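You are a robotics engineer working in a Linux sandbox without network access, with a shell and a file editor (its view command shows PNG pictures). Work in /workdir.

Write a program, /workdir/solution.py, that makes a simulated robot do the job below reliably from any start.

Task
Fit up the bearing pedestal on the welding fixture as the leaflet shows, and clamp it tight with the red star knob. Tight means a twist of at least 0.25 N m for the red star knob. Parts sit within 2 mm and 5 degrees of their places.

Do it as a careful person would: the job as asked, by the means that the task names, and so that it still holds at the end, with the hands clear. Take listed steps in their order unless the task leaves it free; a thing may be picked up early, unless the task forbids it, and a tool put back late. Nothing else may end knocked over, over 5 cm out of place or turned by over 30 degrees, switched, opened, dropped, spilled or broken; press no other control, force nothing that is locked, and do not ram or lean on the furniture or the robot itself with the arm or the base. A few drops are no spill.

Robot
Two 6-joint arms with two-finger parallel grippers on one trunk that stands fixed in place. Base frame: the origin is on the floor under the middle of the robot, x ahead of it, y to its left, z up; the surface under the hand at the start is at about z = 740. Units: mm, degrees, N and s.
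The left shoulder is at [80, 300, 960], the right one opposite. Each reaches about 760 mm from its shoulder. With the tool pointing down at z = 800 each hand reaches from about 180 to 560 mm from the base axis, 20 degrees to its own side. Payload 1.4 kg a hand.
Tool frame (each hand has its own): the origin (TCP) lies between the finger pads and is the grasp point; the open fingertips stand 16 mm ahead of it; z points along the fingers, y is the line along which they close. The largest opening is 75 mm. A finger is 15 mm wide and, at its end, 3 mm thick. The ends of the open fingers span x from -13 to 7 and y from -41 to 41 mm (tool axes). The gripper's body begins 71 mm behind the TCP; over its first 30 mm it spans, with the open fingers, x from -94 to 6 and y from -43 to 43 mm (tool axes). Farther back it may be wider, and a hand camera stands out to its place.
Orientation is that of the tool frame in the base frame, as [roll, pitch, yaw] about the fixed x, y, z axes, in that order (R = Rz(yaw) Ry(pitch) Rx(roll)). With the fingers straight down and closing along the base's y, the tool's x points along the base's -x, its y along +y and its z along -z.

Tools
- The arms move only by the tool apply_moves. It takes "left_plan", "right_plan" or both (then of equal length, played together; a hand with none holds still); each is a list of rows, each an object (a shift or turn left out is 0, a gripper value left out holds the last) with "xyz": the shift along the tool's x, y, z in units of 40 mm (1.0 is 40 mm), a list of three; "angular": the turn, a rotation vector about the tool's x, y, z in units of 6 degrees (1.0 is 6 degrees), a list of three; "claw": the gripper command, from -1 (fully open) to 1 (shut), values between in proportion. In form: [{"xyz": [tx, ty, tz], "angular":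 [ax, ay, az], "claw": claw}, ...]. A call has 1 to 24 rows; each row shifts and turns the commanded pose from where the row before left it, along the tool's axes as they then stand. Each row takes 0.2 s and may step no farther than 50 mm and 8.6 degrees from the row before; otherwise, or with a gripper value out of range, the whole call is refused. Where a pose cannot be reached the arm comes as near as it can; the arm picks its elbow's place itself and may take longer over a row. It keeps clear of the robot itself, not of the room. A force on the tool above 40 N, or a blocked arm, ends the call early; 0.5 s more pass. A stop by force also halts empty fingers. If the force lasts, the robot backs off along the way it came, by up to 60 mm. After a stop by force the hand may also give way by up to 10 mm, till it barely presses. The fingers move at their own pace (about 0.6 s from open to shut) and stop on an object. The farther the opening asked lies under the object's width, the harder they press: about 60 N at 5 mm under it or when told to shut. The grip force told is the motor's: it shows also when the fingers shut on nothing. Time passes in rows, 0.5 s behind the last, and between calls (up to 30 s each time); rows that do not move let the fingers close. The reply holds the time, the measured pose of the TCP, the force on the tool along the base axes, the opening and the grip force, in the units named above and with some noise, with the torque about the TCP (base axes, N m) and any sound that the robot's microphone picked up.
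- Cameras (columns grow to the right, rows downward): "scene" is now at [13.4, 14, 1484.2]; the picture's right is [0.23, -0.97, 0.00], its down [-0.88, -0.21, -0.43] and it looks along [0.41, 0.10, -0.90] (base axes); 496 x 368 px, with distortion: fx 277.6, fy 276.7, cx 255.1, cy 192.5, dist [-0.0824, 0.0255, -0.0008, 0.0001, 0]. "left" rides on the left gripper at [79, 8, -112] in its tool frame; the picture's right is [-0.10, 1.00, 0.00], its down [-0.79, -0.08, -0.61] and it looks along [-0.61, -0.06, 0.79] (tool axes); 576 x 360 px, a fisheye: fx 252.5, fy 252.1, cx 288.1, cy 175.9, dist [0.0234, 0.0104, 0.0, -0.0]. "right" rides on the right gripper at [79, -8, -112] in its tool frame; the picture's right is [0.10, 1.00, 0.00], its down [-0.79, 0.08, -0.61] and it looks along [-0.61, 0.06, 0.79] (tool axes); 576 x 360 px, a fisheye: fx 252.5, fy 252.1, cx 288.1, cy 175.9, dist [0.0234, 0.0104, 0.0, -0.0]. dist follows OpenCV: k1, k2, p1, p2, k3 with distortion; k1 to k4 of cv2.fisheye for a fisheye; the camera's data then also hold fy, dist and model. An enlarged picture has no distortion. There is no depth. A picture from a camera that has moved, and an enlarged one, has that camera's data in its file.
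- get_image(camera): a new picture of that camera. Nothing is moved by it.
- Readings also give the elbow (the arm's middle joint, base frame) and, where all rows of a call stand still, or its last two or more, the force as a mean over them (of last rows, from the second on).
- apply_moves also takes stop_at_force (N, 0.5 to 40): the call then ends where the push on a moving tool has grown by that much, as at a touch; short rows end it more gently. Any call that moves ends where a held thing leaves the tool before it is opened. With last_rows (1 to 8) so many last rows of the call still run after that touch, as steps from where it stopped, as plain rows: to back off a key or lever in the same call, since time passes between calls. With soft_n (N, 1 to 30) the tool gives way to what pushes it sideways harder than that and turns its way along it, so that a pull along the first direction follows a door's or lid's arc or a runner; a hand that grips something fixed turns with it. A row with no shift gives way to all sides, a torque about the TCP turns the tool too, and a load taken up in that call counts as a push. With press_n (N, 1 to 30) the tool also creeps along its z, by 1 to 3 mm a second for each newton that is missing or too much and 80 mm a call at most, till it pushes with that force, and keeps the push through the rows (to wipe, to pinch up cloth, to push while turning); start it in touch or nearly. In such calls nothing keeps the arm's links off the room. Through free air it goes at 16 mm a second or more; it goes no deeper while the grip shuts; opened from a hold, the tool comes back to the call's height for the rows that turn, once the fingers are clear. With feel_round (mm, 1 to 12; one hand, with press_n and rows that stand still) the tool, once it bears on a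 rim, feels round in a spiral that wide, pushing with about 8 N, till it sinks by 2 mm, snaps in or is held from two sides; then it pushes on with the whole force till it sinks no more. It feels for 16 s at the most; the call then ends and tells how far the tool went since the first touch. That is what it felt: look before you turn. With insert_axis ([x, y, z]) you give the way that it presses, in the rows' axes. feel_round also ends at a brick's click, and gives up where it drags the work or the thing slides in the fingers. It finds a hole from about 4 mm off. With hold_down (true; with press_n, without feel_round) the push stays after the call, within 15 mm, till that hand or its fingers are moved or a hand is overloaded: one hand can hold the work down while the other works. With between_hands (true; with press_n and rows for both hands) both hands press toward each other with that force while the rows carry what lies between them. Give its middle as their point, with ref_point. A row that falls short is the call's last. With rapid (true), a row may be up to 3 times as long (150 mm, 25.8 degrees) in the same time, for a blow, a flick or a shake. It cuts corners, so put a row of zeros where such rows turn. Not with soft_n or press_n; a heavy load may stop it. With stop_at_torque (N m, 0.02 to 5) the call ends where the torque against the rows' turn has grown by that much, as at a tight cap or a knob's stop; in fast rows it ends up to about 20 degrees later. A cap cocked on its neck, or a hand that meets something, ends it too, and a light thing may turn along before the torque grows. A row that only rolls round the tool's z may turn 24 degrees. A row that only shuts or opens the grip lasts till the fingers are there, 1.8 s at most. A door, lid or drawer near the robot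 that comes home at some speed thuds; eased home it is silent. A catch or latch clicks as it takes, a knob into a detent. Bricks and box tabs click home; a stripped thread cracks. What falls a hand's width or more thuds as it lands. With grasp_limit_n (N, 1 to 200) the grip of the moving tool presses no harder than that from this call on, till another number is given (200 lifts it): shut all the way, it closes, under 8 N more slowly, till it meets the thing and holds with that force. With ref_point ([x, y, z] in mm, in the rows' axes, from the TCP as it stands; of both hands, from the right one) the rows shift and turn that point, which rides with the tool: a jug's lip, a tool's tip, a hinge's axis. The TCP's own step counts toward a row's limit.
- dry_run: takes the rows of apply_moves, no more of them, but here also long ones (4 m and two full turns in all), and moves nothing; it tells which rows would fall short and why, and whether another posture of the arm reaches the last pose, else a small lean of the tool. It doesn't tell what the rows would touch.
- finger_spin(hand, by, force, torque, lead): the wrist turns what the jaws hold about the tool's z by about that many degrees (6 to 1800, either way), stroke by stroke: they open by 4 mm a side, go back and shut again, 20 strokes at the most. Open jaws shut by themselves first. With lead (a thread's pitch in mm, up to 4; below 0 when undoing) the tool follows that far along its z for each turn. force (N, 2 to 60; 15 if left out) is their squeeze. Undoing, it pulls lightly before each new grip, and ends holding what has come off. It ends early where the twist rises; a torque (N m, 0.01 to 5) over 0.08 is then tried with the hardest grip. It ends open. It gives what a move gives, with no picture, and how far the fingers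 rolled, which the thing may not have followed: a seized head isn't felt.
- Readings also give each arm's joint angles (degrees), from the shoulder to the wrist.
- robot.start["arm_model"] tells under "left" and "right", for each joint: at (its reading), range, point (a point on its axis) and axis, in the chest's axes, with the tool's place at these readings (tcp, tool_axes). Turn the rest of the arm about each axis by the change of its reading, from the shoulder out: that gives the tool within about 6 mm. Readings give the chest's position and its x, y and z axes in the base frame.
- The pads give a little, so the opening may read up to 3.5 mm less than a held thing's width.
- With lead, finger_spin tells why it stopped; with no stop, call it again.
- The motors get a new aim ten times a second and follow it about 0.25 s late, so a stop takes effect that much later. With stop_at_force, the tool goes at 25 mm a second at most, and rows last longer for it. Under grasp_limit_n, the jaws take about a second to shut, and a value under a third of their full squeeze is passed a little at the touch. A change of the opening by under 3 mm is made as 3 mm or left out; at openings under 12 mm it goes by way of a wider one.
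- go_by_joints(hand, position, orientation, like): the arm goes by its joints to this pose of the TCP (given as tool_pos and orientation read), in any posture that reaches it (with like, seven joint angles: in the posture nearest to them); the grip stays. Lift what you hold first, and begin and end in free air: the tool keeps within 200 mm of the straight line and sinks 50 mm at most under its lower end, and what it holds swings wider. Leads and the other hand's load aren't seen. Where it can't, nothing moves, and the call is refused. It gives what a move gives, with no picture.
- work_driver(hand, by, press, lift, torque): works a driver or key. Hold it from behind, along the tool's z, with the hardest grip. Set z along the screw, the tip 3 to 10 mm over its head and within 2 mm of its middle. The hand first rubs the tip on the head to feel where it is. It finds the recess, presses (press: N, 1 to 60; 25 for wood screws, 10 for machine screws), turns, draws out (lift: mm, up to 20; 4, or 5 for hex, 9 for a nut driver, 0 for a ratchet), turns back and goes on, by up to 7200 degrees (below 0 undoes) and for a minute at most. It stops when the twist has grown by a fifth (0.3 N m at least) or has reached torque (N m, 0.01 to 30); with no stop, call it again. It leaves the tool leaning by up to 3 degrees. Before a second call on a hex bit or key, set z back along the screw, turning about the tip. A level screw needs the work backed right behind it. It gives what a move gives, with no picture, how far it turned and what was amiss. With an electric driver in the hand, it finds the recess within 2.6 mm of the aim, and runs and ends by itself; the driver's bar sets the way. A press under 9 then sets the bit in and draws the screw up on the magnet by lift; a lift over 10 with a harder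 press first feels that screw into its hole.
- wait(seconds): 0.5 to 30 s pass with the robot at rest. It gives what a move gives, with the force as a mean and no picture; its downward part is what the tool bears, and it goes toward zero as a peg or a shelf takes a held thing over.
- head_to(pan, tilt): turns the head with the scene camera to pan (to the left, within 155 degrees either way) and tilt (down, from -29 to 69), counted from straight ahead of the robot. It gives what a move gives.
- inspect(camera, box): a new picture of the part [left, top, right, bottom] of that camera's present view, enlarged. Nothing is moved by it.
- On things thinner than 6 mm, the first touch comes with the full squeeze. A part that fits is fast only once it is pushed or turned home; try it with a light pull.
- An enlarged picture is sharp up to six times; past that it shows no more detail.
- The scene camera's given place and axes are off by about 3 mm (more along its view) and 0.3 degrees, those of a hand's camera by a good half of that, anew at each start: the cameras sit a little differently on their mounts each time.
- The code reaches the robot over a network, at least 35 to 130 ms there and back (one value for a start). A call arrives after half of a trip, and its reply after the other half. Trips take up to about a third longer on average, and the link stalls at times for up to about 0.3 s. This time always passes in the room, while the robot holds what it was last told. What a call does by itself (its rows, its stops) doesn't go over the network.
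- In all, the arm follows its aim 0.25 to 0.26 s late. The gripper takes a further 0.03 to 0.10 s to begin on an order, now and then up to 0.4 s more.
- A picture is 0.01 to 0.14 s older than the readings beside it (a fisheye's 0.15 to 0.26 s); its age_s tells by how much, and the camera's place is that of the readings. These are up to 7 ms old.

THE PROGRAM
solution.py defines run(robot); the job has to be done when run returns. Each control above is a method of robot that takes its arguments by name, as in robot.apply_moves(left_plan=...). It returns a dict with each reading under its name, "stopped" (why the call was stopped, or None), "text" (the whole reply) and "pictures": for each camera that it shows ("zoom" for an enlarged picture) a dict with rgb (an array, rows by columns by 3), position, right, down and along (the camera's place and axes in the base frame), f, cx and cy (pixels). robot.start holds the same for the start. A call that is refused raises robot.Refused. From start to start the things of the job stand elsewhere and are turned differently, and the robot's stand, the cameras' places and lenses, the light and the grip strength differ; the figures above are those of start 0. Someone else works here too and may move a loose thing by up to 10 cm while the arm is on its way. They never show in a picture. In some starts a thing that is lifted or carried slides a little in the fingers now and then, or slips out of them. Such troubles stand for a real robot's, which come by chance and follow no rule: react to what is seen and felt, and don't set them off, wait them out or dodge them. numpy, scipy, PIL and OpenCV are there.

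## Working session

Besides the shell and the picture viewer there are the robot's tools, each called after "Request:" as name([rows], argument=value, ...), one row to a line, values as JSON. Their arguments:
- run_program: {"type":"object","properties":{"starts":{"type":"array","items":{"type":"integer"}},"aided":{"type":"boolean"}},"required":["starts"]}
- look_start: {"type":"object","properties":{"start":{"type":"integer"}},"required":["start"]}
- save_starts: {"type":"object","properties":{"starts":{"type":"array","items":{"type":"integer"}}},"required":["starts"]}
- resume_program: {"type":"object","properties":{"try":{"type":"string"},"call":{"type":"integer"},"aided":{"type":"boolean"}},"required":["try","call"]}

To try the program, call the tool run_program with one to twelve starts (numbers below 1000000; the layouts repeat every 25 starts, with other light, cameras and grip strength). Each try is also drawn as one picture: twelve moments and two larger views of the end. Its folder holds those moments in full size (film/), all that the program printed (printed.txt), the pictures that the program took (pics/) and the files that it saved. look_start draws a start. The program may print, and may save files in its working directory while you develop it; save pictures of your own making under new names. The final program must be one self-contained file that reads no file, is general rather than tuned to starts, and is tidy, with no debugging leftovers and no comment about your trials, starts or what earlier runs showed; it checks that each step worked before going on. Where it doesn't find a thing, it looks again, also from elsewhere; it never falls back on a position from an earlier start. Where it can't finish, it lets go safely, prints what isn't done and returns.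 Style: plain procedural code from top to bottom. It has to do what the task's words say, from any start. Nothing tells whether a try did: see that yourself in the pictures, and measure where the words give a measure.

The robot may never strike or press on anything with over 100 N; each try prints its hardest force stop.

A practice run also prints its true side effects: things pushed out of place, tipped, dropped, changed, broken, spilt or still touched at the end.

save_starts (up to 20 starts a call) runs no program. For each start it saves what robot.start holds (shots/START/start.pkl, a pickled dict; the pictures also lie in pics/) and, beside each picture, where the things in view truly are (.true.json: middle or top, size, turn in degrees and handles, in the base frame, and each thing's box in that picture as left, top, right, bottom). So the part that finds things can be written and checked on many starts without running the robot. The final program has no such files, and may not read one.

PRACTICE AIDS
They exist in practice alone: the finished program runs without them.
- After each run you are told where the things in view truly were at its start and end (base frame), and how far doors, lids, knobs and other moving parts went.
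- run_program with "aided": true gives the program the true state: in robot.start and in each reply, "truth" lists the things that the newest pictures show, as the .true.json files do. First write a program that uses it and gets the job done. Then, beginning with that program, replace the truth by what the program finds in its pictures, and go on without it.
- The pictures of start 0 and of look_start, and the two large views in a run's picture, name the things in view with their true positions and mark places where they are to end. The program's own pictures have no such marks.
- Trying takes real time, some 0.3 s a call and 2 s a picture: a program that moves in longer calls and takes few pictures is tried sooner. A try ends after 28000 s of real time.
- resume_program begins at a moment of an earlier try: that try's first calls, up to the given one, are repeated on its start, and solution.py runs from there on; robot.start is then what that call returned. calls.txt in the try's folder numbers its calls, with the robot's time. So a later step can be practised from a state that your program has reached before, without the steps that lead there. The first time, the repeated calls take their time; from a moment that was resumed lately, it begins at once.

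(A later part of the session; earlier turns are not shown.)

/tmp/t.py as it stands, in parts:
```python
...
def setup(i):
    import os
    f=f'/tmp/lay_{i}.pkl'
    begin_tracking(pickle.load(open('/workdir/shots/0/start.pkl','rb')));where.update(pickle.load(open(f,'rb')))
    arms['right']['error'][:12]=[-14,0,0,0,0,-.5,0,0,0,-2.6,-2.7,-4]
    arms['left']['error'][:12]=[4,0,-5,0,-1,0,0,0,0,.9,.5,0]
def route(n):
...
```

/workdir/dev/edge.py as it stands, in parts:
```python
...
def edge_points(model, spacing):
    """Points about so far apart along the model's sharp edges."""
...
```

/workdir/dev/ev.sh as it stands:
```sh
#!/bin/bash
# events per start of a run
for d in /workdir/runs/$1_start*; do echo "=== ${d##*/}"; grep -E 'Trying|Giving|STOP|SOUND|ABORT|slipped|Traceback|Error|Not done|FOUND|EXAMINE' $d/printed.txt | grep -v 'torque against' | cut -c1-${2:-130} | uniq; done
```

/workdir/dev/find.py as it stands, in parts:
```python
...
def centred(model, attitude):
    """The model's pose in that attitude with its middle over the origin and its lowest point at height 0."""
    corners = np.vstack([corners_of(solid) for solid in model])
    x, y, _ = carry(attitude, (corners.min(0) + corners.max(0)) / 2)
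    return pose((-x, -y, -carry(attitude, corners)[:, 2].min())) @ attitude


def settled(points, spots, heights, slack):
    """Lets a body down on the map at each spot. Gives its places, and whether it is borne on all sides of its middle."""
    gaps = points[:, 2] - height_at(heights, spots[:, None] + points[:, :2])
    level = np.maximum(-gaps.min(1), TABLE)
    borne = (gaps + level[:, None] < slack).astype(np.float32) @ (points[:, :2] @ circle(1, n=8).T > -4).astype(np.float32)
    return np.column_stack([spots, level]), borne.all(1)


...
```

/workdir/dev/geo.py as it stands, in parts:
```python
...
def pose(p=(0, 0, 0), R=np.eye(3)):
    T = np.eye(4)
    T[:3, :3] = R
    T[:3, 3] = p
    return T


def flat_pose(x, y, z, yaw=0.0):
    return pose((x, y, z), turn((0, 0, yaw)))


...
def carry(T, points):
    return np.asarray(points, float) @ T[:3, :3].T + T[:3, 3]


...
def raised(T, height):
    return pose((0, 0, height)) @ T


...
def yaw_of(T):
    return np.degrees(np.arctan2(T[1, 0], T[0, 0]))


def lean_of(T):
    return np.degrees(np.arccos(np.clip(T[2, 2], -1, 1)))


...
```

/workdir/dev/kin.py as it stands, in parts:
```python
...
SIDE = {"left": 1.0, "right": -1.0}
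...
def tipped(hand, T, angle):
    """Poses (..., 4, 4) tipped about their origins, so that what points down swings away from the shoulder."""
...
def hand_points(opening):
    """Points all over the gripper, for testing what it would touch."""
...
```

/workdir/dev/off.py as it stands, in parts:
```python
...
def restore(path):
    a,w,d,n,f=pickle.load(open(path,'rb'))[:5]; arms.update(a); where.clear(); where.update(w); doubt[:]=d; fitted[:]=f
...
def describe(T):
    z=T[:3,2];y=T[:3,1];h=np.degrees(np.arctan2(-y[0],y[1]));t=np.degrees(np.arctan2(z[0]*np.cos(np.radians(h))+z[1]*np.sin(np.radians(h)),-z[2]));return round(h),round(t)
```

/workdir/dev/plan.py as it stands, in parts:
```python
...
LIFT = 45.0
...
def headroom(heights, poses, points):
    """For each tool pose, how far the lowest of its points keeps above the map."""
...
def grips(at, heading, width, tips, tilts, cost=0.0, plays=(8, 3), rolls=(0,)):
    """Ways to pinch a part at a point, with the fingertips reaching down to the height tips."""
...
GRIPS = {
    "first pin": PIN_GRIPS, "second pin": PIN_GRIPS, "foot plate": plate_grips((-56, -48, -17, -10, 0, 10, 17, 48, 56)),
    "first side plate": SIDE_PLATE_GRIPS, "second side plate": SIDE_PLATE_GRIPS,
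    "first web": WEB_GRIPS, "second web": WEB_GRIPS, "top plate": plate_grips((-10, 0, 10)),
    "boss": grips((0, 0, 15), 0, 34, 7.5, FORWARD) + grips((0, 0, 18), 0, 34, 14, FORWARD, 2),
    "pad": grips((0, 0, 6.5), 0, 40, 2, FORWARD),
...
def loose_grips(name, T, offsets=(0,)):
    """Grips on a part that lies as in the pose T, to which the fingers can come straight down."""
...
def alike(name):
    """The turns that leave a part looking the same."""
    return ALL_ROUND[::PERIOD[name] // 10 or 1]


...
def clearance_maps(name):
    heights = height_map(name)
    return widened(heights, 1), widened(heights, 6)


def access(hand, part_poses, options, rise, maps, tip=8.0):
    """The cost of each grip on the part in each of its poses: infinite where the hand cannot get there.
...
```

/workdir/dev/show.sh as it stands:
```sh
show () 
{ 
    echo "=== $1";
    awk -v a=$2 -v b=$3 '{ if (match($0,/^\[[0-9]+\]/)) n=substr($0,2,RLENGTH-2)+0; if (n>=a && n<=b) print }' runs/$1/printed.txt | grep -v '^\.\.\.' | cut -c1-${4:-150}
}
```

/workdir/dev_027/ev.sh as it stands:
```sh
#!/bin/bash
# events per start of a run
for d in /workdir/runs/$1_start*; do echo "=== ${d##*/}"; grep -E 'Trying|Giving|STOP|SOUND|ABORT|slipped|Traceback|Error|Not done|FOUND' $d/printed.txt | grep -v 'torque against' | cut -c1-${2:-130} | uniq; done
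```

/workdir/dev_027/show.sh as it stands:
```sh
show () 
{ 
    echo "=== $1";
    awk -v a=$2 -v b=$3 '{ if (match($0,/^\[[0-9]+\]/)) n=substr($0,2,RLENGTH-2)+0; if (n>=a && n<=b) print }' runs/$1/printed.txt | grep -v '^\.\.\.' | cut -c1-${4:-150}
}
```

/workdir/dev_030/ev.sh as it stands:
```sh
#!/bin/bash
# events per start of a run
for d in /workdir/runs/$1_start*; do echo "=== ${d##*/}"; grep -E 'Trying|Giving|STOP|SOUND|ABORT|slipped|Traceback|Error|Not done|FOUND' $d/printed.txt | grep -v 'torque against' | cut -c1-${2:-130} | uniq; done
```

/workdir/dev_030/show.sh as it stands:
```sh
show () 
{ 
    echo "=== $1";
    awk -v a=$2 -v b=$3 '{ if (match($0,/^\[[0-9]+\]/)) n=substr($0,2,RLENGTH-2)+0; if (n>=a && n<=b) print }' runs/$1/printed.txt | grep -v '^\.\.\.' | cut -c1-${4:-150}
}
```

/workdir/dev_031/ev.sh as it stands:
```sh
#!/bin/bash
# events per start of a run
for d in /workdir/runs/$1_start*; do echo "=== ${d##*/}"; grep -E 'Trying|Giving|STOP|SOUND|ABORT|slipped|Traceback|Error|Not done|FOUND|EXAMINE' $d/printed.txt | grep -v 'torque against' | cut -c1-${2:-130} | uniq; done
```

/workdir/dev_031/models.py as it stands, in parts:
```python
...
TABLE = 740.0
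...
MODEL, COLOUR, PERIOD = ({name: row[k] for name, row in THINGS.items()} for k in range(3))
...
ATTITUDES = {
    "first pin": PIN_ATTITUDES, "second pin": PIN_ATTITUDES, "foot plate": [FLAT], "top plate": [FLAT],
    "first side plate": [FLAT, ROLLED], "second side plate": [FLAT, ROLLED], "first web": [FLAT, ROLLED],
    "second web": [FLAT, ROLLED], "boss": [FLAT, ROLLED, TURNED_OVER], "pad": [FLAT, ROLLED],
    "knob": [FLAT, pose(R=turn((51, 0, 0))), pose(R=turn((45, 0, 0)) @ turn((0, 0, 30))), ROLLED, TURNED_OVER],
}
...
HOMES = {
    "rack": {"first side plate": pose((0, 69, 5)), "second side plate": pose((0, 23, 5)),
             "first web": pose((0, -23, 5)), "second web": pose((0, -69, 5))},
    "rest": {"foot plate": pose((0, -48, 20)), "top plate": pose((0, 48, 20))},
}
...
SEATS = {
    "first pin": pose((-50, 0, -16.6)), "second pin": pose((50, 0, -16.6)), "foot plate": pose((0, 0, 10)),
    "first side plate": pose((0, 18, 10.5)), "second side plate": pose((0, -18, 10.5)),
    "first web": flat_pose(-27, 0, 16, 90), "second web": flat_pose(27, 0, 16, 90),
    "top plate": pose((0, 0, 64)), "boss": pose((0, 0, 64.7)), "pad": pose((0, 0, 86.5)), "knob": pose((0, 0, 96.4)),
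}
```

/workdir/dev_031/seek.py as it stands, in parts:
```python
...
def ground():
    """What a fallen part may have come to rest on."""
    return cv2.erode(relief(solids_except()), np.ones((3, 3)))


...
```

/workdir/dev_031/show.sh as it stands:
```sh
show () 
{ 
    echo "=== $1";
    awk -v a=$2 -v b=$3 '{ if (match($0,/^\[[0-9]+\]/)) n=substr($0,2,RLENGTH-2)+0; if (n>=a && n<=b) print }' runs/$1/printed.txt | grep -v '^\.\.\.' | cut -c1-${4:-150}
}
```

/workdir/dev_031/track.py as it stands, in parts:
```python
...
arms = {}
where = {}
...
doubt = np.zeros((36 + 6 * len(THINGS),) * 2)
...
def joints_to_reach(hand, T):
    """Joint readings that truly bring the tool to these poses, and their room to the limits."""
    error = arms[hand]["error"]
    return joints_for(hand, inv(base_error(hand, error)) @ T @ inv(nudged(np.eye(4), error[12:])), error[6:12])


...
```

```bash
cd /workdir; bash dev/ev.sh 033 170
```

```text
=== 033_start12
Trying again: the second pin is not where it was.
[96] EXAMINE second pin [ 338.64 -382.87  762.  ] [(138, np.float64(0.81), 92, [265.0, -412.0, 751.0]), (49, np.float64(0.51), 90, [265.0, -412.0, 750.0]), (-24, np.float
[783] STOP stopped in row 4 (right hand): the torque grew by the amount asked; the commanded pose is now the measured one
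=== 033_start17
Trying again: the second pin is not where it was.
[104] EXAMINE second pin [ 293.68 -101.8   762.  ] [(89, np.float64(0.74), 89, [314.0, -178.0, 752.0]), (21, np.float64(0.42), 89, [315.0, -180.0, 752.0]), (-3, np.float6
[782] STOP stopped in row 15 (right hand): the torque grew by the amount asked; the commanded pose is now the measured one
=== 033_start18
Trying again: the first web is not where it was.
[515] EXAMINE first web [472.74 -85.88 840.92] [(114, np.float64(0.82), 0, [467.0, -85.0, 816.0]), (83, np.float64(0.55), 43, [471.0, -99.0, 857.0]), (50, np.float64(0.49
[943] STOP stopped in row 3 (right hand): the torque grew by the amount asked; the commanded pose is now the measured one
=== 033_start2
[920] STOP stopped in row 3 (left hand): the torque grew by the amount asked; the commanded pose is now the measured one
=== 033_start22
[759] STOP stopped in row 14 (right hand): the torque grew by the amount asked; the commanded pose is now the measured one
=== 033_start29
[802] STOP stopped in row 22 (right hand): the torque grew by the amount asked; the commanded pose is now the measured one
=== 033_start4
[484] STOP stopped in row 8 (left hand): the held thing left the tool; the commanded pose is now the measured one
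Trying again: the left hand met something.
The top plate has slipped out of the fingers.
[494] EXAMINE top plate [514.59 248.85 793.4 ] [(381, np.float64(0.84), 1, [513.0, 250.0, 765.0]), (378, np.float64(0.83), 1, [513.0, 250.0, 765.0]), (90, np.float64(0.49
[628] STOP stopped in row 4 (left hand): the held thing left the tool; the commanded pose is now the measured one
Trying again: the left hand met something.
The pad has slipped out of the fingers.
[640] EXAMINE pad [567.71   8.19 753.72] [(191, np.float64(0.9), 0, [568.0, 7.0, 745.0])]
Trying again: the pad cannot be reached.
[651] EXAMINE pad [567.29   6.82 744.24] [(196, np.float64(0.92), 0, [567.0, 7.0, 744.0])]
Trying again: the pad cannot be reached.
[666] EXAMINE pad [566.86   6.73 744.31] [(187, np.float64(0.88), 1, [568.0, 6.0, 745.0])]
[940] STOP stopped in row 22 (right hand): the torque grew by the amount asked; the commanded pose is now the measured one
=== 033_start54
[832] STOP stopped in row 22 (right hand): the torque grew by the amount asked; the commanded pose is now the measured one
=== 033_start6
[995] STOP stopped in row 3 (right hand): the torque grew by the amount asked; the commanded pose is now the measured one
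=== 033_start9
Trying again: the first pin is not where it was.
[58] EXAMINE first pin [ 271.58 -120.77  762.  ] [(115, np.float64(0.75), 90, [310.0, -50.0, 752.0]), (32, np.float64(0.43), 92, [308.0, -48.0, 754.0]), (-2, np.float64(0
[903] STOP stopped in row 4 (right hand): the torque grew by the amount asked; the commanded pose is now the measured one
```

```bash
cd /workdir; for d in runs/033_start*; do echo "== $d"; grep -E 'SEATED|cling' $d/printed.txt | cut -c1-100 | awk '{printf "%s | ", $0} END {print ""}' | sed 's/SEATED? //g' | cut -c1-1500; done | head -30; ls runs/033_start6 | head -30
```

```text
== runs/033_start12
[75] first pin [0.64 0.11 0.53] [-0.63 -0.07  0.11] | [134] second pin [368.15  19.13   1.19] [-305.93 -204.81  -19.13] | [182] second pin [0.56 0.37 0.68] [0.3  0.47 0.37] | [233] foot plate [0.92 0.37 0.64] [-0.49 -0.78 -0.37] | [275]   cling? first side plate -0.1 50.1 | [278] first side plate [0.23 0.21 0.24] [0.19 0.13 0.21] | [325]   cling? second side plate 0.1 47.6 | [328] second side plate [1.45 0.67 1.42] [-0.59 -1.32  0.67] | [379] first web [2.69 1.09 5.36] [-1.4  -2.3  -1.09] | [404] first web [1.8  1.01 0.16] [-1.67 -0.66  1.01] | [455] second web [1.23 0.36 0.46] [-1.23 -0.07  0.36] | [511] top plate [1.35 0.22 0.51] [-0.82 -1.07  0.22] | [564] boss [1.37 1.32 0.34] [-0.27 -1.34  1.32] | [607] pad [0.95 0.83 0.49] [-0.92 -0.26  0.83] | [654] knob [1.51 8.21 0.32] [-0.13  1.51  8.21] | [794] tightening [1.33 0.64 0.37] | 
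== runs/033_start17
[78] first pin [0.82 0.39 0.8 ] [-0.09 -0.81 -0.39] | [144] second pin [315.6   16.52   0.39] [-197.28 -246.35  -16.52] | [195] second pin [0.69 0.41 0.65] [0.57 0.4  0.41] | [252] foot plate [1.95 0.47 0.05] [1.92 0.36 0.47] | [293]   cling? first side plate 0.2 49.4 | [296] first side plate [1.22 0.72 0.64] [-0.33  1.17  0.72] | [338]   cling? second side plate -0.0 49.4 | [341] second side plate [0.38 0.79 0.1 ] [-0.04  0.38  0.79] | [393] first web [0.55 0.2  0.85] [0.5  0.23 0.2 ] | [448] second web [1.59 0.91 3.42] [ 0.05 -1.59 -0.91] | [508] top plate [2.34 0.69 0.61] [2.3  0.41 0.69] | [557] boss [1.04 0.73 0.28] [0.93 0.44 0.73] | [602] pad [0.55 0.92 0.43] [-0.02 -0.55  0.92] | [643] knob [1.92 8.27 0.21] [-0.15  1.92  8.27] | [794] tightening [1.08 0.34 0.22] | 
== runs/033_start18
[99] first pin [0.43 0.6  0.72] [-0.41 -0.12  0.6 ] | [163] second pin [0.54 0.91 0.8 ] [0.38 0.38 0.91] | [222] foot plate [1.91 0.26 0.15] [1.87 0.39 0.26] | [313]   cling? first side plate -0.2 49.5 | [316] first side plate [1.25 0.44 0.44] [0.3  1.22 0.44] | [394]   cling? second side plate 0.2 49.5 | [397] second side plate [0.87 1.13 0.49] [-0.58  0.64  1.13] | [493] first web [ 5.69 25.72  8.36] [ 4.43  3.58 25.72] | [575] second web [1.   0.87 0.84] [-0.99 -0.19  0.87] | [635] top plate [0.99 0.71 0.97] [0.77 0.62 0.71] | [692] boss [0.54 1.53 0.37] [-0.09 -0.53  1.53] | [722] pad [465.17 120.53   0.72] [ 421.4  -196.98 -120.53] | [761] pad [0.1  0.79 0.64] [ 0.1  -0.02  0.79] | [806] knob [1.54 8.54 0.31] [-0.2   1.52  8.54] | [953] tightening [1.69 0.89 0.24] | 
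== runs/033_start2
[81] first pin [1.08 0.34 0.58] [ 1.08 -0.12  0.34] | [135] second pin [0.96 0.38 0.53] [-0.87 -0.4   0.38] | [194] foot plate [1.51 0.07 0.13] [1.48 0.29 0.07] | [268]   cling? first side plate 0.0 49.4 | [271] first side plate [0.63 0.78 0.65] [-0.4   0.49  0.78] | [336]   cling? second side plate 0.2 49.6 | [339] second side plate [1.26 0.86 0.63] [-1.18  0.44  0.86] | [393] first web [0.72 0.58 0.83] [0.42 0.58 0.58] | [455] second web [0.89 0.4  2.21] [-0.25  0.85 -0.4 ] | [502] top plate [0.83 0.6  0.39] [-0.19  0.81  0.6 ] | [551] boss [1.07 0.89 0.27] [-0.87  0.62  0.89] | [591] pad [1.   0.19 0.51] [ 0.86  0.5  -0.19] | [630] knob [149.5  132.4    0.14] [ -51.62 -140.3  -132.4 ] | [670] knob [1.62 8.51 0.14] [-0.52  1.54  8.51] | [931] tightening [1.57 0.44 0.13] | 
== runs/033_start22
[77] first pin [0.94 0.27 0.64] [-0.82 -0.47  0.27] | [115] second pin [0.54 0.57 0.76] [0.31 0.45 0.57] | [174] foot plate [1.79 0.24 0.31] [-1.77 -0.28 -0.24] | [210]   cling? first side plate 0.3 49.5 | [213] first side plate [0.97 0.26 0.53] [-0.73  0.64  0.26] | [251]   cling? second side plate -0.0 49.5 | [254] second side plate [1.37 0.75 0.54] [-1.14  0.75  0.75] | [305] first web [1.79 0.18 1.06] [ 0.97  1.51 -0.18] | [362] second web [0.24 1.02 2.33] [ 0.06  0.23 -1.02] | [398] top plate [141.36  99.81  89.84] [ -16.9  -140.35  -99.81] | [467] top plate [1.66 0.23 0.49] [-1.65  0.11 -0.23] | [512] boss [0.35 1.35 0.41] [-0.24 -0.25  1.35] | [558] pad [1.31 0.82 0.44] [-0.98 -0.87  0.82] | [620] knob [1.53 8.36 0.2 ] [-0.26  1.5   8.36] | [771] tightening [1.21 0.4  0.44] | 
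== runs/033_start29
[83] first pin [1.07 0.02 0.69] [-0.92 -0.56  0.02] | [125] second pin [0.4  0.53 0.69] [0.1  0.39 0.53] | [181] foot plate [0.83 0.07 0.14] [0.81 0.21 0.07] | [264]   cling? first side plate 0.3 49.6 | [267] first side plate [1.25 0.34 0.1 ] [-1.18  0.42  0.34] | [308]   cling? second side plate 0.2 50.3 | [311] second side plate [1.36 0.81 0.47] [-1.36 -0.07  0.81] | [350] first web [1.73 0.13 0.59] [0.62 1.62 0.13] | [421] second web [0.8  0.4  1.27] [-0.72  0.36 -0.4 ] | [474] top plate [0.66 0.41 0.59] [-0.11  0.65  0.41] | [525] boss [1.02 0.35 0.3 ] [-0.51  0.88  0.35] | [565] pad [186.98 121.46   0.2 ] [ -60.67 -176.86 -121.46] | [610] pad [0.31 0.59 0.33] [0.08 0.3  0.59] | [657] knob [2.26 9.99 0.33] [0.76 2.13 9.99] | [814] tightening [0.85 0.1  0.17] | 
== runs/033_start4
[127] first pin [1.2  0.24 0.63] [-1.19 -0.09  0.24] | [165] second pin [0.44 0.81 0.74] [0.2  0.39 0.81] | [226] foot plate [1.46 0.64 0.25] [ 1.43 -0.28  0.64] | [315]   cling? first side plate 0.4 49.3 | [318] first side plate [0.53 0.23 0.39] [0.1  0.52 0.23] | [358]   cling? second side plate 0.3 49.3 | [361] second side plate [0.51 0.9  0.46] [-0.34 -0.38  0.9 ] | [415] first web [0.55 0.27 0.46] [-0.46  0.31  0.27] | [465] second web [0.74 0.35 1.18] [-0.74 -0.11 -0.35] | [561] top plate [0.8  1.05 0.27] [0.54 0.59 1.05] | [608] boss [1.11 1.11 0.18] [0.56 0.96 1.11] | [705] pad [185.85 121.65   0.22] [ -58.91 -176.27 -121.65] | [749] pad [0.9  0.73 0.39] [ 0.4  -0.8   0.73] | [796] knob [ 1.56 10.45  0.14] [-1.56  0.1  10.45] | [952] tightening [0.87 0.19 0.23] | 
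== runs/033_start54
[77] first pin [0.78 0.5  0.73] [-0.78 -0.03  0.5 ] | [114] second pin [0.38 0.54 0.62] [0.06 0.38 0.54] | [182] foot plate [1.1  0.47 0.11] [1.09 0.12 0.47] | [290]   cling? first side plate 0.2 50.5 | [293] first side plate [1.37 0.3  0.23] [-1.22  0.64  0.3 ] | [342]   cling? second side plate 0.2 49.3 | [345] second side plate [1.29 0.84 0.37] [-1.29 -0.1   0.84] | [397] first web [1.58 0.15 0.37] [-0.56  1.48 -0.15] | [450] second web [1.41 0.3  0.48] [-0.52  1.31  0.3 ] | [509] top plate [0.69 0.88 0.24] [-0.53  0.44  0.88] | [560] boss [0.49 0.79 0.26] [-0.36  0.33  0.79] | [596] pad [186.48 121.27   0.21] [ -60.09 -176.53 -121.27] | [642] pad [0.93 1.07 0.41] [ 0.29 -0.88  1.07] | [692] knob [ 1.76 10.03  0.3 ] [-1.65  0.61 10.03] | [844] tightening [1.06 0.37 0.2 ] | 
== runs/033_start6
[86] first pin [1.14 0.61 1.1 ] [0.3  1.1  0.61] | [138] second pin [0.93 0.76 0.65] [-0.89 -0.28  0.76] | [176] foot plate [184.39  45.61   9.87] [  20.04 -183.3   -45.61] | [245] foot plate [0.55 0.36 1.04] [-0.27  0.48  0.36] | [287]   cling? first side plate -0.1 49.5 | [290] first side plate [1.13 0.71 0.64] [-1.12  0.21  0.71] | [345]   cling? second side plate 0.4 49.5 | [348] second side plate [1.36 0.41 1.23] [-1.32 -0.36  0.41] | [406] first web [2.31 1.68 1.19] [0.83 2.15 1.68] | [463] second web [1.41 0.06 1.7 ] [0.06 1.41 0.06] | [498] top plate [149.45  99.75  89.99] [   1.57 -149.44  -99.75] | [554] top plate [2.61 6.68 3.11] [-0.35  2.59  6.68] | [594] top plate [0.39 4.96 5.97] [-0.03  0.39  4.96] | [627] top plate [1.65 1.1  0.33] [-1.64 -0.12  1.1 ] | [681] boss [0.47 1.41 0.31] [-0.43 -0.19  1.41] | [721] pad [0.18 0.89 0.57] [0.04 0.18 0.89] | [765] knob [1.08 8.99 0.25] [-0.47  0.97  8.99] | [1005] tightening [1.16 0.49 0.2 ] | 
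== runs/033_start9
[103] first pin [235.71  14.62   0.43] [ -21.16 -234.76  -14.62] | [146] first pin [0.88 0.65 0.69] [-0.84 -0.27  0.65] | [194] second pin [0.45 0.36 0.72] [-0.31  0.33  0.36] | [251] foot plate [1.56 0.62 0.14] [1.51 0.41 0.62] | [289]   cling? first side plate -0.2 49.6 | [292] first side plate [0.99 0.34 0.24] [-0.45  0.88  0.34] | [331]   cling? second side plate 0.3 50.3 | [334] second side plate [0.99 1.01 0.61] [-0.73  0.67  1.01] | [381] first web [0.8  0.32 0.46] [0.8  0.01 0.32] | [443] second web [0.32 0.54 0.35] [ 0.24 -0.21  0.54] | [484] top plate [199.49  99.72  89.91] [-118.72 -160.32  -99.72] | [572] top plate [1.87 4.39 6.42] [1.79 0.52 4.39] | [615] top plate [0.75 0.48 0.13] [-0.59  0.46  0.48] | [670] boss [0.16 1.4  0.34] [-0.12  0.1   1.4 ] | [709] pad [0.44 1.04 0.54] [0.43 0.1  1.04] | [748] knob [1.56 8.56 0.12] [0.01 1.56 8.56] | [914] tightening [2.18 0.74 0.18] | 
calls.txt
cp_138.pkl
cp_176.pkl
cp_245.pkl
cp_290.pkl
cp_348.pkl
cp_35.pkl
cp_406.pkl
cp_463.pkl
cp_498.pkl
cp_554.pkl
cp_594.pkl
cp_627.pkl
cp_681.pkl
cp_721.pkl
cp_765.pkl
cp_86.pkl
film
film.png
looks.pkl
pics
printed.txt
solution.py
survey_10.pkl
trace.pkl
v0041.jpg
v0044.jpg
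v0057.jpg
v0062.jpg
v0071.jpg
```

```bash
cd /workdir; source dev/show.sh; show 033_start4 606 712 160 | grep -v ' down '; for d in runs/033_start*; do echo "== $d"; grep twist $d/printed.txt | tail -4 | cut -c1-80 | tr '\n' ' '; echo; done
```

```text
=== 033_start4
[608]   see left boss 0.78 [ 0.25 -0.39  0.73 -0.19  0.04  0.  ] 
[608] SEATED? boss [1.11 1.11 0.18] [0.56 0.96 1.11]
[608] CHECKPOINT pad t 986 real 1098
[608] PLAN pad left (-10, 30) (-110, 30) 11.9 40 54 False [568.76   6.26 740.  ] 0 0
[614]   see left pad 0.76 [ 1.5   0.23  0.09 -0.02 -0.07  0.  ] 
[617]   hidden pad
[627] gripped pad 37.1 [-1.3   1.49 -0.8   0.07  0.16  0.12]
[628] STOP stopped in row 4 (left hand): the held thing left the tool; the commanded pose is now the measured one
Trying again: the left hand met something.
The pad has slipped out of the fingers.
[631] CHECKPOINT pad t 1030 real 1135
[640] EXAMINE pad [567.71   8.19 753.72] [(191, np.float64(0.9), 0, [568.0, 7.0, 745.0])]
[642]   see right pad 0.91 [-0.25 -0.06 -0.28  0.07  0.09  0.  ] 
Trying again: the pad cannot be reached.
[645] CHECKPOINT pad t 1070 real 1169
[651] EXAMINE pad [567.29   6.82 744.24] [(196, np.float64(0.92), 0, [567.0, 7.0, 744.0])]
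[653]   see right pad 0.92 [-0.25 -0.05 -0.18  0.05  0.11 -0.  ] 
Trying again: the pad cannot be reached.
[656] CHECKPOINT pad t 1091 real 1194
[666] EXAMINE pad [566.86   6.73 744.31] [(187, np.float64(0.88), 1, [568.0, 6.0, 745.0])]
[668]   see left pad 0.88 [-0.04 -0.17 -0.03 -0.06 -0.13 -0.  ] 
[668] PLAN pad left (-11, 30) (-110, 29) 12.7 40 45.0 False [567.63   5.77 740.44] 1 0
[673]   see left pad 0.83 [-0.14  0.29 -0.57  0.09  0.09  0.06] 
[676]   hidden pad
[686] gripped pad 37.8 [-1.99  0.4   0.36  0.25  0.72 -0.03]
[689]   see left pad 0.76 [-0.6  -0.21  0.47  0.27  0.38  0.  ] 
[694]   see left pad 0.69 [ 0.   -0.   -0.04 -0.02 -0.04  0.  ] 
[705]   see left pad 0.86 [-5.35  2.4   0.38  0.88  1.68 -0.1 ] 
[705] SEATED? pad [185.85 121.65   0.22] [ -58.91 -176.27 -121.65]
[705] CHECKPOINT pad t 1184 real 1276
[705] PLAN pad right (100, 15) (30, 15) 0.6 40 56 True [295.12  -3.08 740.35] 0 0
== runs/033_start12
[787]     twist [0.04 0.15 0.63] lag 3.9 [788]     twist [ 0.09 -0.22  0.7 ] lag 4.6 [789]     twist [0.13 0.16 0.72] lag 4.4 [790]     twist [0.1  0.46 0.79] lag 4.7 
== runs/033_start17
[787]     twist [0.24 0.34 0.66] lag 5.0 [788]     twist [ 0.37 -0.25  0.68] lag 5.2 [789]     twist [0.18 0.4  0.75] lag 6.0 [790]     twist [0.33 0.29 0.84] lag 6.1 
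== runs/033_start18
[946]     twist [0.41 0.02 0.59] lag 5.4 [947]     twist [ 0.52 -0.01  0.67] lag 5.5 [948]     twist [ 0.29 -0.03  0.72] lag 6.0 [949]     twist [0.53 0.15 0.79] lag 6.0 
== runs/033_start2
[924]     twist [ 0.33 -0.55  0.59] lag 5.0 [925]     twist [ 0.34 -0.59  0.66] lag 5.2 [926]     twist [ 0.23 -0.8   0.75] lag 5.4 [927]     twist [ 0.58 -0.15  0.79] lag 6.2 
== runs/033_start22
[764]     twist [0.06 0.43 0.61] lag 4.3 [765]     twist [ 0.37 -0.02  0.7 ] lag 4.6 [766]     twist [0.2  0.46 0.73] lag 4.9 [767]     twist [ 0.55 -0.23  0.8 ] lag 4.9 
== runs/033_start29
[807]     twist [-0.31  0.56  0.62] lag 4.3 [808]     twist [-0.37  0.89  0.66] lag 4.5 [809]     twist [-0.02  0.23  0.78] lag 4.8 [810]     twist [ 0.32 -0.19  0.83] lag 5.1 
== runs/033_start4
[945]     twist [-0.01  0.16  0.63] lag 4.6 [946]     twist [ 0.88 -0.73  0.68] lag 4.6 [947]     twist [ 0.42 -0.48  0.73] lag 5.1 [948]     twist [ 0.79 -1.13  0.8 ] lag 5.2 
== runs/033_start54
[837]     twist [ 0.43 -0.22  0.64] lag 4.3 [838]     twist [ 1.01 -1.27  0.66] lag 4.5 [839]     twist [ 0.33 -0.28  0.78] lag 5.3 [840]     twist [-0.26  0.73  0.76] lag 5.7 
== runs/033_start6
[998]     twist [0.39 0.13 0.64] lag 4.3 [999]     twist [0.45 0.04 0.64] lag 4.7 [1000]     twist [ 0.58 -0.2   0.72] lag 4.8 [1001]     twist [ 0.55 -0.02  0.8 ] lag 4.9 
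== runs/033_start9
[907]     twist [0.1  0.49 0.55] lag 2.6 [908]     twist [0.37 0.18 0.69] lag 3.9 [909]     twist [0.39 0.26 0.75] lag 4.0 [910]     twist [0.55 0.4  0.76] lag 3.7 
```

View /workdir/runs/033_start4/film.png

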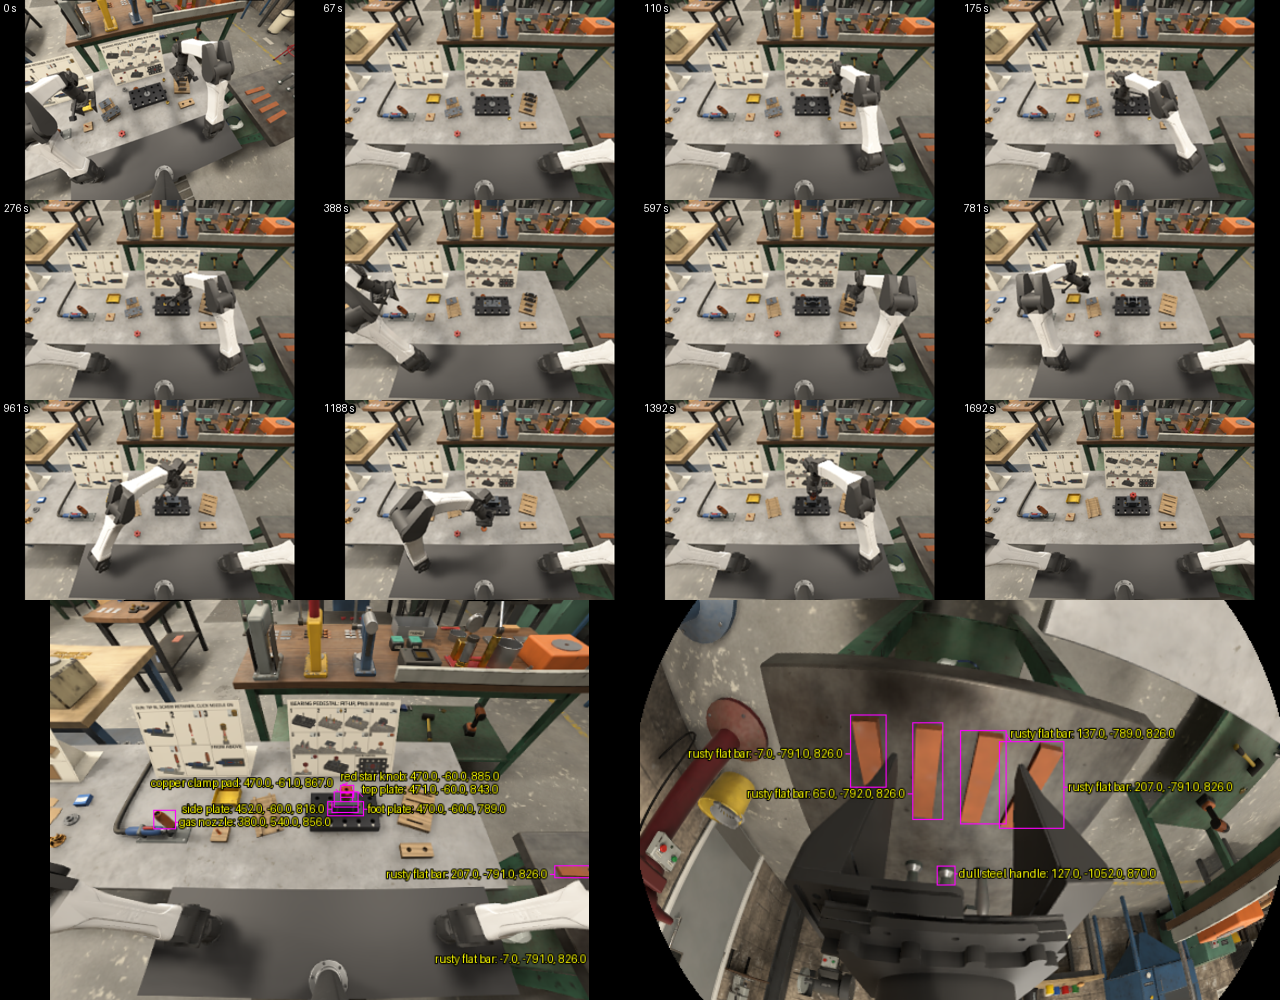

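```bash
cd /workdir; cat dev/off.py; cat > /tmp/w.py <<'E'
exec(open('/workdir/dev/off.py').read())
a,w,d,c,f=pickle.load(open('/workdir/runs/033_start4/cp_631.pkl','rb'));arms.update(a);where.update(w);doubt[:]=d
L=pickle.load(open('/workdir/runs/033_start4/looks.pkl','rb'))
for call in (642,653,668):
    e=[l for l in L if l['call']==call and l['name']=='pad'][0]
    where.clear();where.update(e['where'])
    for h in arms: arms[h]['error']=e['arms'][h]['error']
    T=where['pad'];print(call,T[:3,3],lean_of(T),where['fixture'][:3,3])
    for U in (T,flat_pose(*T[:2,3],TABLE)):
        where['pad']=U
        maps=clearance_maps('pad')
        for nm,opts in (('G',GRIPS['pad']),('L',loose_grips('pad',U,(0,-3.5,3.5)))):
            for h in SIDE:
                c=access(h,U@alike('pad'),opts,LIFT,maps)
                print(' ',nm,h,np.isfinite(c).sum(),c.min().round(1),end='')
        print()
E
OMP_NUM_THREADS=1 python3 /tmp/w.py
```

```text
# offline: the library plus loaders for a run's pictures
import re,glob,json,pickle,time
_s=''.join(open(f'/workdir/dev/{f}.py').read()+'\n\n' for f in 'head geo edge models kin track find plan move seek job knob top'.split())
def say(*a,**k):
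    if VERB: print(*a)
VERB=0
exec(_s)
import sys; sys.path.insert(0,'/workdir/dev')
from mont import mont,gam
np.set_printoptions(precision=2,suppress=True,linewidth=200)
def load_pic(f):
    p=json.load(open(f[:-4]+'.json')); p['rgb']=cv2.imread(f)[:,:,::-1].copy(); return p
def restore(path):
    a,w,d,n,f=pickle.load(open(path,'rb'))[:5]; arms.update(a); where.clear(); where.update(w); doubt[:]=d; fitted[:]=f
def overlay(pic,model,S,scr=(),im=None,col=(0,255,0)):
    im=gam(pic['rgb'],.7) if im is None else im
    for u in project(pic,carry(S,visible_edges(pic,model,S,scr,3.0)[0])): im[int(round(u[1])),int(round(u[0]))]=col
    return im
def describe(T):
    z=T[:3,2];y=T[:3,1];h=np.degrees(np.arctan2(-y[0],y[1]));t=np.degrees(np.arctan2(z[0]*np.cos(np.radians(h))+z[1]*np.sin(np.radians(h)),-z[2]));return round(h),round(t)
642 [567.55   6.91 739.55] 0.42466841363717667 [471.44 -61.83 775.5 ]
  G left 0 inf  G right 0 inf  L left 0 inf  L right 0 inf
  G left 0 inf  G right 0 inf  L left 4 2.1  L right 4 3.0
653 [567.12   6.79 739.53] 0.2587010699992466 [471.44 -61.83 775.5 ]
  G left 0 inf  G right 0 inf  L left 0 inf  L right 0 inf
  G left 0 inf  G right 0 inf  L left 2 2.1  L right 2 3.0
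668 [567.67   5.93 740.46] 0.8187589634147288 [471.44 -61.83 775.5 ]
  G left 0 inf  G right 0 inf  L left 1 2.1  L right 1 3.3
  G left 0 inf  G right 0 inf  L left 4 2.2  L right 4 3.0
```

```bash
cd /workdir; grep -h -B1 -A1 -E 'held thing left' runs/03[0-3]*/printed.txt | grep -E 'slipped|STOP' | cut -c1-90 | head -40; for d in runs/03[1-3]_start*; do grep -H -E 'slipped|is not where|has moved' $d/printed.txt | cut -c6-120; done
cat > /tmp/v.py <<'E'
# plan recoveries for random fallen poses
__name__='x';exec(open('/tmp/t.py').read())
def case(seed,names):
    rng=np.random.default_rng(seed)
    while True:
        i=int(rng.integers(1,25));setup(i);n=str(rng.choice(names))
        if n in where: break
    origin=where.pop(n)
    for m in SEATS:
        if m==n: break
        where[m]=where['fixture']@SEATS[m]
    f=rng.choice([0,0,rng.uniform(0,1)]);o=origin[:2,3]*(1-f)+f*where['fixture'][:2,3]
    att=ATTITUDES[n][int(rng.integers(n in HOMES['rack'] or 'pin' in n,len(ATTITUDES[n])))];g=ground()
    for k in range(2000):
        L=flat_pose(0,0,0,rng.uniform(0,360))@centred(MODEL[n],att)
        p,ok=settled(carry(L,edge_points(MODEL[n],3)),(o+rng.normal(size=2)*(35+k/20))[None],g,2)
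        if ok[0] and p[0,2]<780 and p[0,0]>where['fixture'][0,3]-280: break
    where[n]=pose(p[0])@L
    return n,f"{seed} L{i} {(p[0]-where['fixture'][:3,3]*(1,1,0)).round()} x{p[0,0]:.0f} t{lean_of(L):.0f} y{yaw_of(L):.0f} "
if len(sys.argv)>2:
  names=sys.argv[3].split(',') if len(sys.argv)>3 else list(SEATS)
  for seed in (range(int(sys.argv[1]),int(sys.argv[2])) if sys.argv[1]!='s' else map(int,sys.argv[2].split(','))):
    n,s=case(seed,names);t0=time.time()
    print(s,route(n),round(time.time()-t0),flush=True)
E
(OMP_NUM_THREADS=1 timeout 1500 python3 /tmp/v.py 0 70 > /tmp/v1.txt 2>&1 &); (OMP_NUM_THREADS=1 timeout 1500 python3 /tmp/v.py 70 140 > /tmp/v2.txt 2>&1 &); sleep 540; cat /tmp/v1.txt /tmp/v2.txt | wc -l; grep -E 'FAIL|LOOP|Error' /tmp/v1.txt /tmp/v2.txt -h
```

```text
[55] STOP stopped in row 7 (right hand): the held thing left the tool; the commanded pose 
[156] STOP stopped in row 12 (left hand): the held thing left the tool; the commanded pose
[56] STOP stopped in row 5 (right hand): the held thing left the tool; the commanded pose 
[469] STOP stopped in row 6 (left hand): the held thing left the tool; the commanded pose 
[565] STOP stopped in row 9 (right hand): the held thing left the tool; the commanded pose
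[476] STOP stopped in row 12 (right hand): the held thing left the tool; the commanded pos
[484] STOP stopped in row 8 (left hand): the held thing left the tool; the commanded pose 
[628] STOP stopped in row 4 (left hand): the held thing left the tool; the commanded pose 
031_start13/printed.txt:Trying again: the second pin is not where it was.
031_start13/printed.txt:Trying again: the first side plate is not where it was.
031_start14/printed.txt:Trying again: the first pin is not where it was.
031_start21/printed.txt:The first pin has slipped out of the fingers.
031_start21/printed.txt:Trying again: the second pin is not where it was.
032_start13/printed.txt:Trying again: the knob is not where it was.
032_start19/printed.txt:The foot plate has slipped out of the fingers.
032_start4/printed.txt:The first pin has slipped out of the fingers.
032_start4/printed.txt:Trying again: the first pin is not where it was.
032_start51/printed.txt:Trying again: the knob is not where it was.
032_start57/printed.txt:The top plate has slipped out of the fingers.
032_start57/printed.txt:The top plate has slipped out of the fingers.
032_start6/printed.txt:The foot plate has slipped out of the fingers.
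033_start12/printed.txt:Trying again: the second pin is not where it was.
033_start17/printed.txt:Trying again: the second pin is not where it was.
033_start18/printed.txt:Trying again: the first web is not where it was.
033_start4/printed.txt:The top plate has slipped out of the fingers.
033_start4/printed.txt:The pad has slipped out of the fingers.
033_start9/printed.txt:Trying again: the first pin is not where it was.
19
3 L20 [-269. -373.  740.] x202 t90 y-150  first pin FAIL;  8
74 L5 [ 64.  26. 775.] x542 t90 y1  pad FAIL;  7
```

```bash
cat /tmp/v1.txt /tmp/v2.txt; ps aux | grep v.py | head -3; cd /workdir; for r in 031_start21 032_start19 032_start4 032_start57 032_start6; do grep -B3 -E 'slipped' runs/$r/printed.txt | grep -v ' see ' | cut -c1-130;  grep -A8 -E 'slipped' runs/$r/printed.txt | grep EXAMINE | sed 's/np.float64//g' | cut -c1-130; done
```

```text
0 L21 [ 96. 224. 760.] x620 t0 y-23  tp:l55,55/7  0
1 L12 [  40. -236.  759.] x510 t90 y-18  fw:r20,20/5w48>>90 fw:r40,-50/11  11
2 L21 [ 26. 259. 760.] x550 t0 y73  fp:r45,45/10  6
3 L20 [-269. -373.  740.] x202 t90 y-150  first pin FAIL;  8
4 L18 [-122.   99.  740.] x346 t180 y29  knob:l50,-40/7w46>>90 knob:r54,-36/3w46>>0 knob:r15,15/1  263
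5 L17 [ 66. 359. 740.] x586 t90 y103  boss:l20,20/3w34>>90 boss:r-40,50/5  20
6 L11 [ -30. -200.  759.] x440 t90 y3  fw:r40,-50/11  6
7 L23 [ -83. -236.  759.] x388 t90 y81  sw:r5,5/5w48>>90 sw:r30,-60/10  12
8 L18 [  85. -271.  759.] x553 t90 y172  fsp:r5,5/10w47>>90 fsp:r-35,55/14  5
9 L11 [-155.  299.  740.] x315 t90 y-80  pad:l-10,-10/4w40>>90 pad:r30,-60/8  26
70 L16 [ 132. -274.  759.] x601 t90 y-13  ssp:r30,30/5w53>>90 ssp:r-35,55/10w47>>0 ssp:r20,20/1  5
71 L23 [-92. 240. 760.] x379 t0 y-131  fp:r40,40/5  0
72 L23 [-180.   44.  740.] x291 t0 y41  pad:r20,20/1  0
73 L20 [  13. -275.  759.] x485 t90 y-52  fw:r35,-55/14  4
74 L5 [ 64.  26. 775.] x542 t90 y1  pad FAIL;  7
75 L16 [-20. 234. 760.] x448 t0 y8  fp:l30,30/3  0
76 L14 [163. 206. 740.] x630 t180 y-100  boss:l50,-40/8w34>>90 boss:r45,-45/10  37
77 L2 [-72. 110. 776.] x446 t0 y120  boss:l30,30/1  0
78 L18 [  37. -288.  759.] x506 t90 y-59  ssp:r20,20/5w53>>90 ssp:r-35,55/10w47>>0 ssp:r15,15/1  5
agent    10666  0.0  0.0   7696   392 ?        S    09:33   0:00 timeout 1500 python3 /tmp/v.py 0 70
agent    10693  0.0  0.0   4320  2672 ?        S    09:42   0:00 grep v.py
[55] STOP stopped in row 7 (right hand): the held thing left the tool; the commanded pose is now the measured one
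[55] SOUND ['heard: thud']
Trying again: the right hand met something.
The first pin has slipped out of the fingers.
[63] EXAMINE first pin [ 299.41 -383.85  907.07] [(91, (0.77), 77, [317.0, -426.0, 755.0]), (56, (0.57), 106, [316.0, -427.0, 751.
[155] gripped foot plate 57.7 [-0.69  0.29  0.32  0.06  0.07  0.02]
[156] STOP stopped in row 12 (left hand): the held thing left the tool; the commanded pose is now the measured one
Trying again: the left hand met something.
The foot plate has slipped out of the fingers.
[166] EXAMINE foot plate [378.9  143.26 806.54] [(656, (0.87), 1, [375.0, 146.0, 766.0]), (619, (0.88), 1, [375.0, 146.0, 765.0])]
[56] STOP stopped in row 5 (right hand): the held thing left the tool; the commanded pose is now the measured one
Trying again: the right hand met something.
The first pin has slipped out of the fingers.
[65] EXAMINE first pin [ 570.76 -225.25  878.75] [(130, (0.93), 0, [569.0, -225.0, 763.0]), (3, (0.31), 71, [571.0, -219.0, 752.0]
[469] STOP stopped in row 6 (left hand): the held thing left the tool; the commanded pose is now the measured one
Trying again: the left arm was stopped on its way.
The top plate has slipped out of the fingers.
--
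[564] gripped top plate 32.1 [ 0.42 -0.03  0.13  0.02 -0.22 -0.15]
[565] STOP stopped in row 9 (right hand): the held thing left the tool; the commanded pose is now the measured one
Trying again: the right hand met something.
The top plate has slipped out of the fingers.
[478] EXAMINE top plate [540.53 139.79 872.48] [(359, (0.81), 7, [517.0, 158.0, 750.0]), (359, (0.81), 7, [517.0, 158.0, 750.0])]
[574] EXAMINE top plate [ 385.71 -423.7   778.85] [(352, (0.77), 1, [370.0, -418.0, 743.0]), (340, (0.76), 1, [370.0, -418.0, 743.
Trying again: the right hand met something.
[476] STOP stopped in row 12 (right hand): the held thing left the tool; the commanded pose is now the measured one
Trying again: the right hand met something.
The foot plate has slipped out of the fingers.
[485] EXAMINE foot plate [567.43 -60.17 927.65] [(569, (0.85), 1, [565.0, -54.0, 789.0]), (569, (0.86), 1, [565.0, -54.0, 789.0]),
```

```bash
pkill -f /tmp/v.py; cd /workdir; cp -r dev dev_033; cat > /tmp/w.py <<'E'
exec(open('/workdir/dev/off.py').read())
restore('/workdir/runs/033_start4/cp_608.pkl')
U=where['pad']=flat_pose(567.5,6.9,TABLE)
maps=clearance_maps('pad')
for hand in SIDE:
  for tips in (2,4,5.5):
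   for roll in (0,-8,8):
    rows=[]
    for tilt in range(-10,60,3):
      for play in (7,2.5):
        g=grips((0,0,max(6,tips+1)),0,40,tips,[tilt],plays=(play,),rolls=(roll,))[0]
        T=np.array([U@flat_pose(0,0,0,y)@g['tool'] for y in range(0,360,3)])
        room=joints_to_reach(hand,T)[1]; up=joints_to_reach(hand,tipped(hand,raised(T,45),8))[1]
        hr=headroom(maps[0],T,hand_points(g['opening']))
        for k in np.flatnonzero((hr>0.4)&(room>-3)): rows.append((round(min(room[k],up[k]),1),round(room[k],1),describe(T[k]),play))
    rows.sort(reverse=True);print(hand,tips,roll,len([r for r in rows if r[0]>2]),str(rows[:3]).replace('np.float64',''))
E
OMP_NUM_THREADS=1 python3 /tmp/w.py
```

```text
left 2 0 0 [((-2.1), (-2.1), (-3, 23), 2.5)]
left 2 -8 0 []
left 2 8 0 []
left 4 0 4 [((10.0), (10.0), (-6, 26), 7), ((10.0), (10.0), (-6, 26), 2.5), ((8.6), (8.6), (-3, 26), 7)]
left 4 -8 15 [((27.3), (27.3), (-6, 29), 2.5), ((27.2), (27.2), (-3, 29), 2.5), ((20.6), (20.6), (-3, 26), 2.5)]
left 4 8 0 []
left 5.5 0 6 [((17.1), (17.1), (-3, 29), 7), ((17.1), (17.1), (-3, 29), 2.5), ((9.5), (9.5), (-6, 26), 7)]
left 5.5 -8 33 [((33.1), (33.1), (-6, 32), 7), ((27.2), (27.2), (-6, 29), 7), ((27.2), (27.2), (-6, 29), 2.5)]
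left 5.5 8 0 []
right 2 0 0 [((-2.0), (-2.0), (-3, 23), 2.5)]
right 2 -8 0 []
right 2 8 0 []
right 4 0 4 [((7.9), (7.9), (-3, 26), 7), ((7.9), (7.9), (-3, 26), 2.5), ((5.8), (5.8), (-6, 26), 7)]
right 4 -8 0 []
right 4 8 0 []
right 5.5 0 6 [((15.8), (15.8), (-3, 29), 7), ((15.8), (15.8), (-3, 29), 2.5), ((7.3), (7.3), (-3, 26), 7)]
right 5.5 -8 0 [((2.0), (2.0), (-6, 32), 7)]
right 5.5 8 0 []
```

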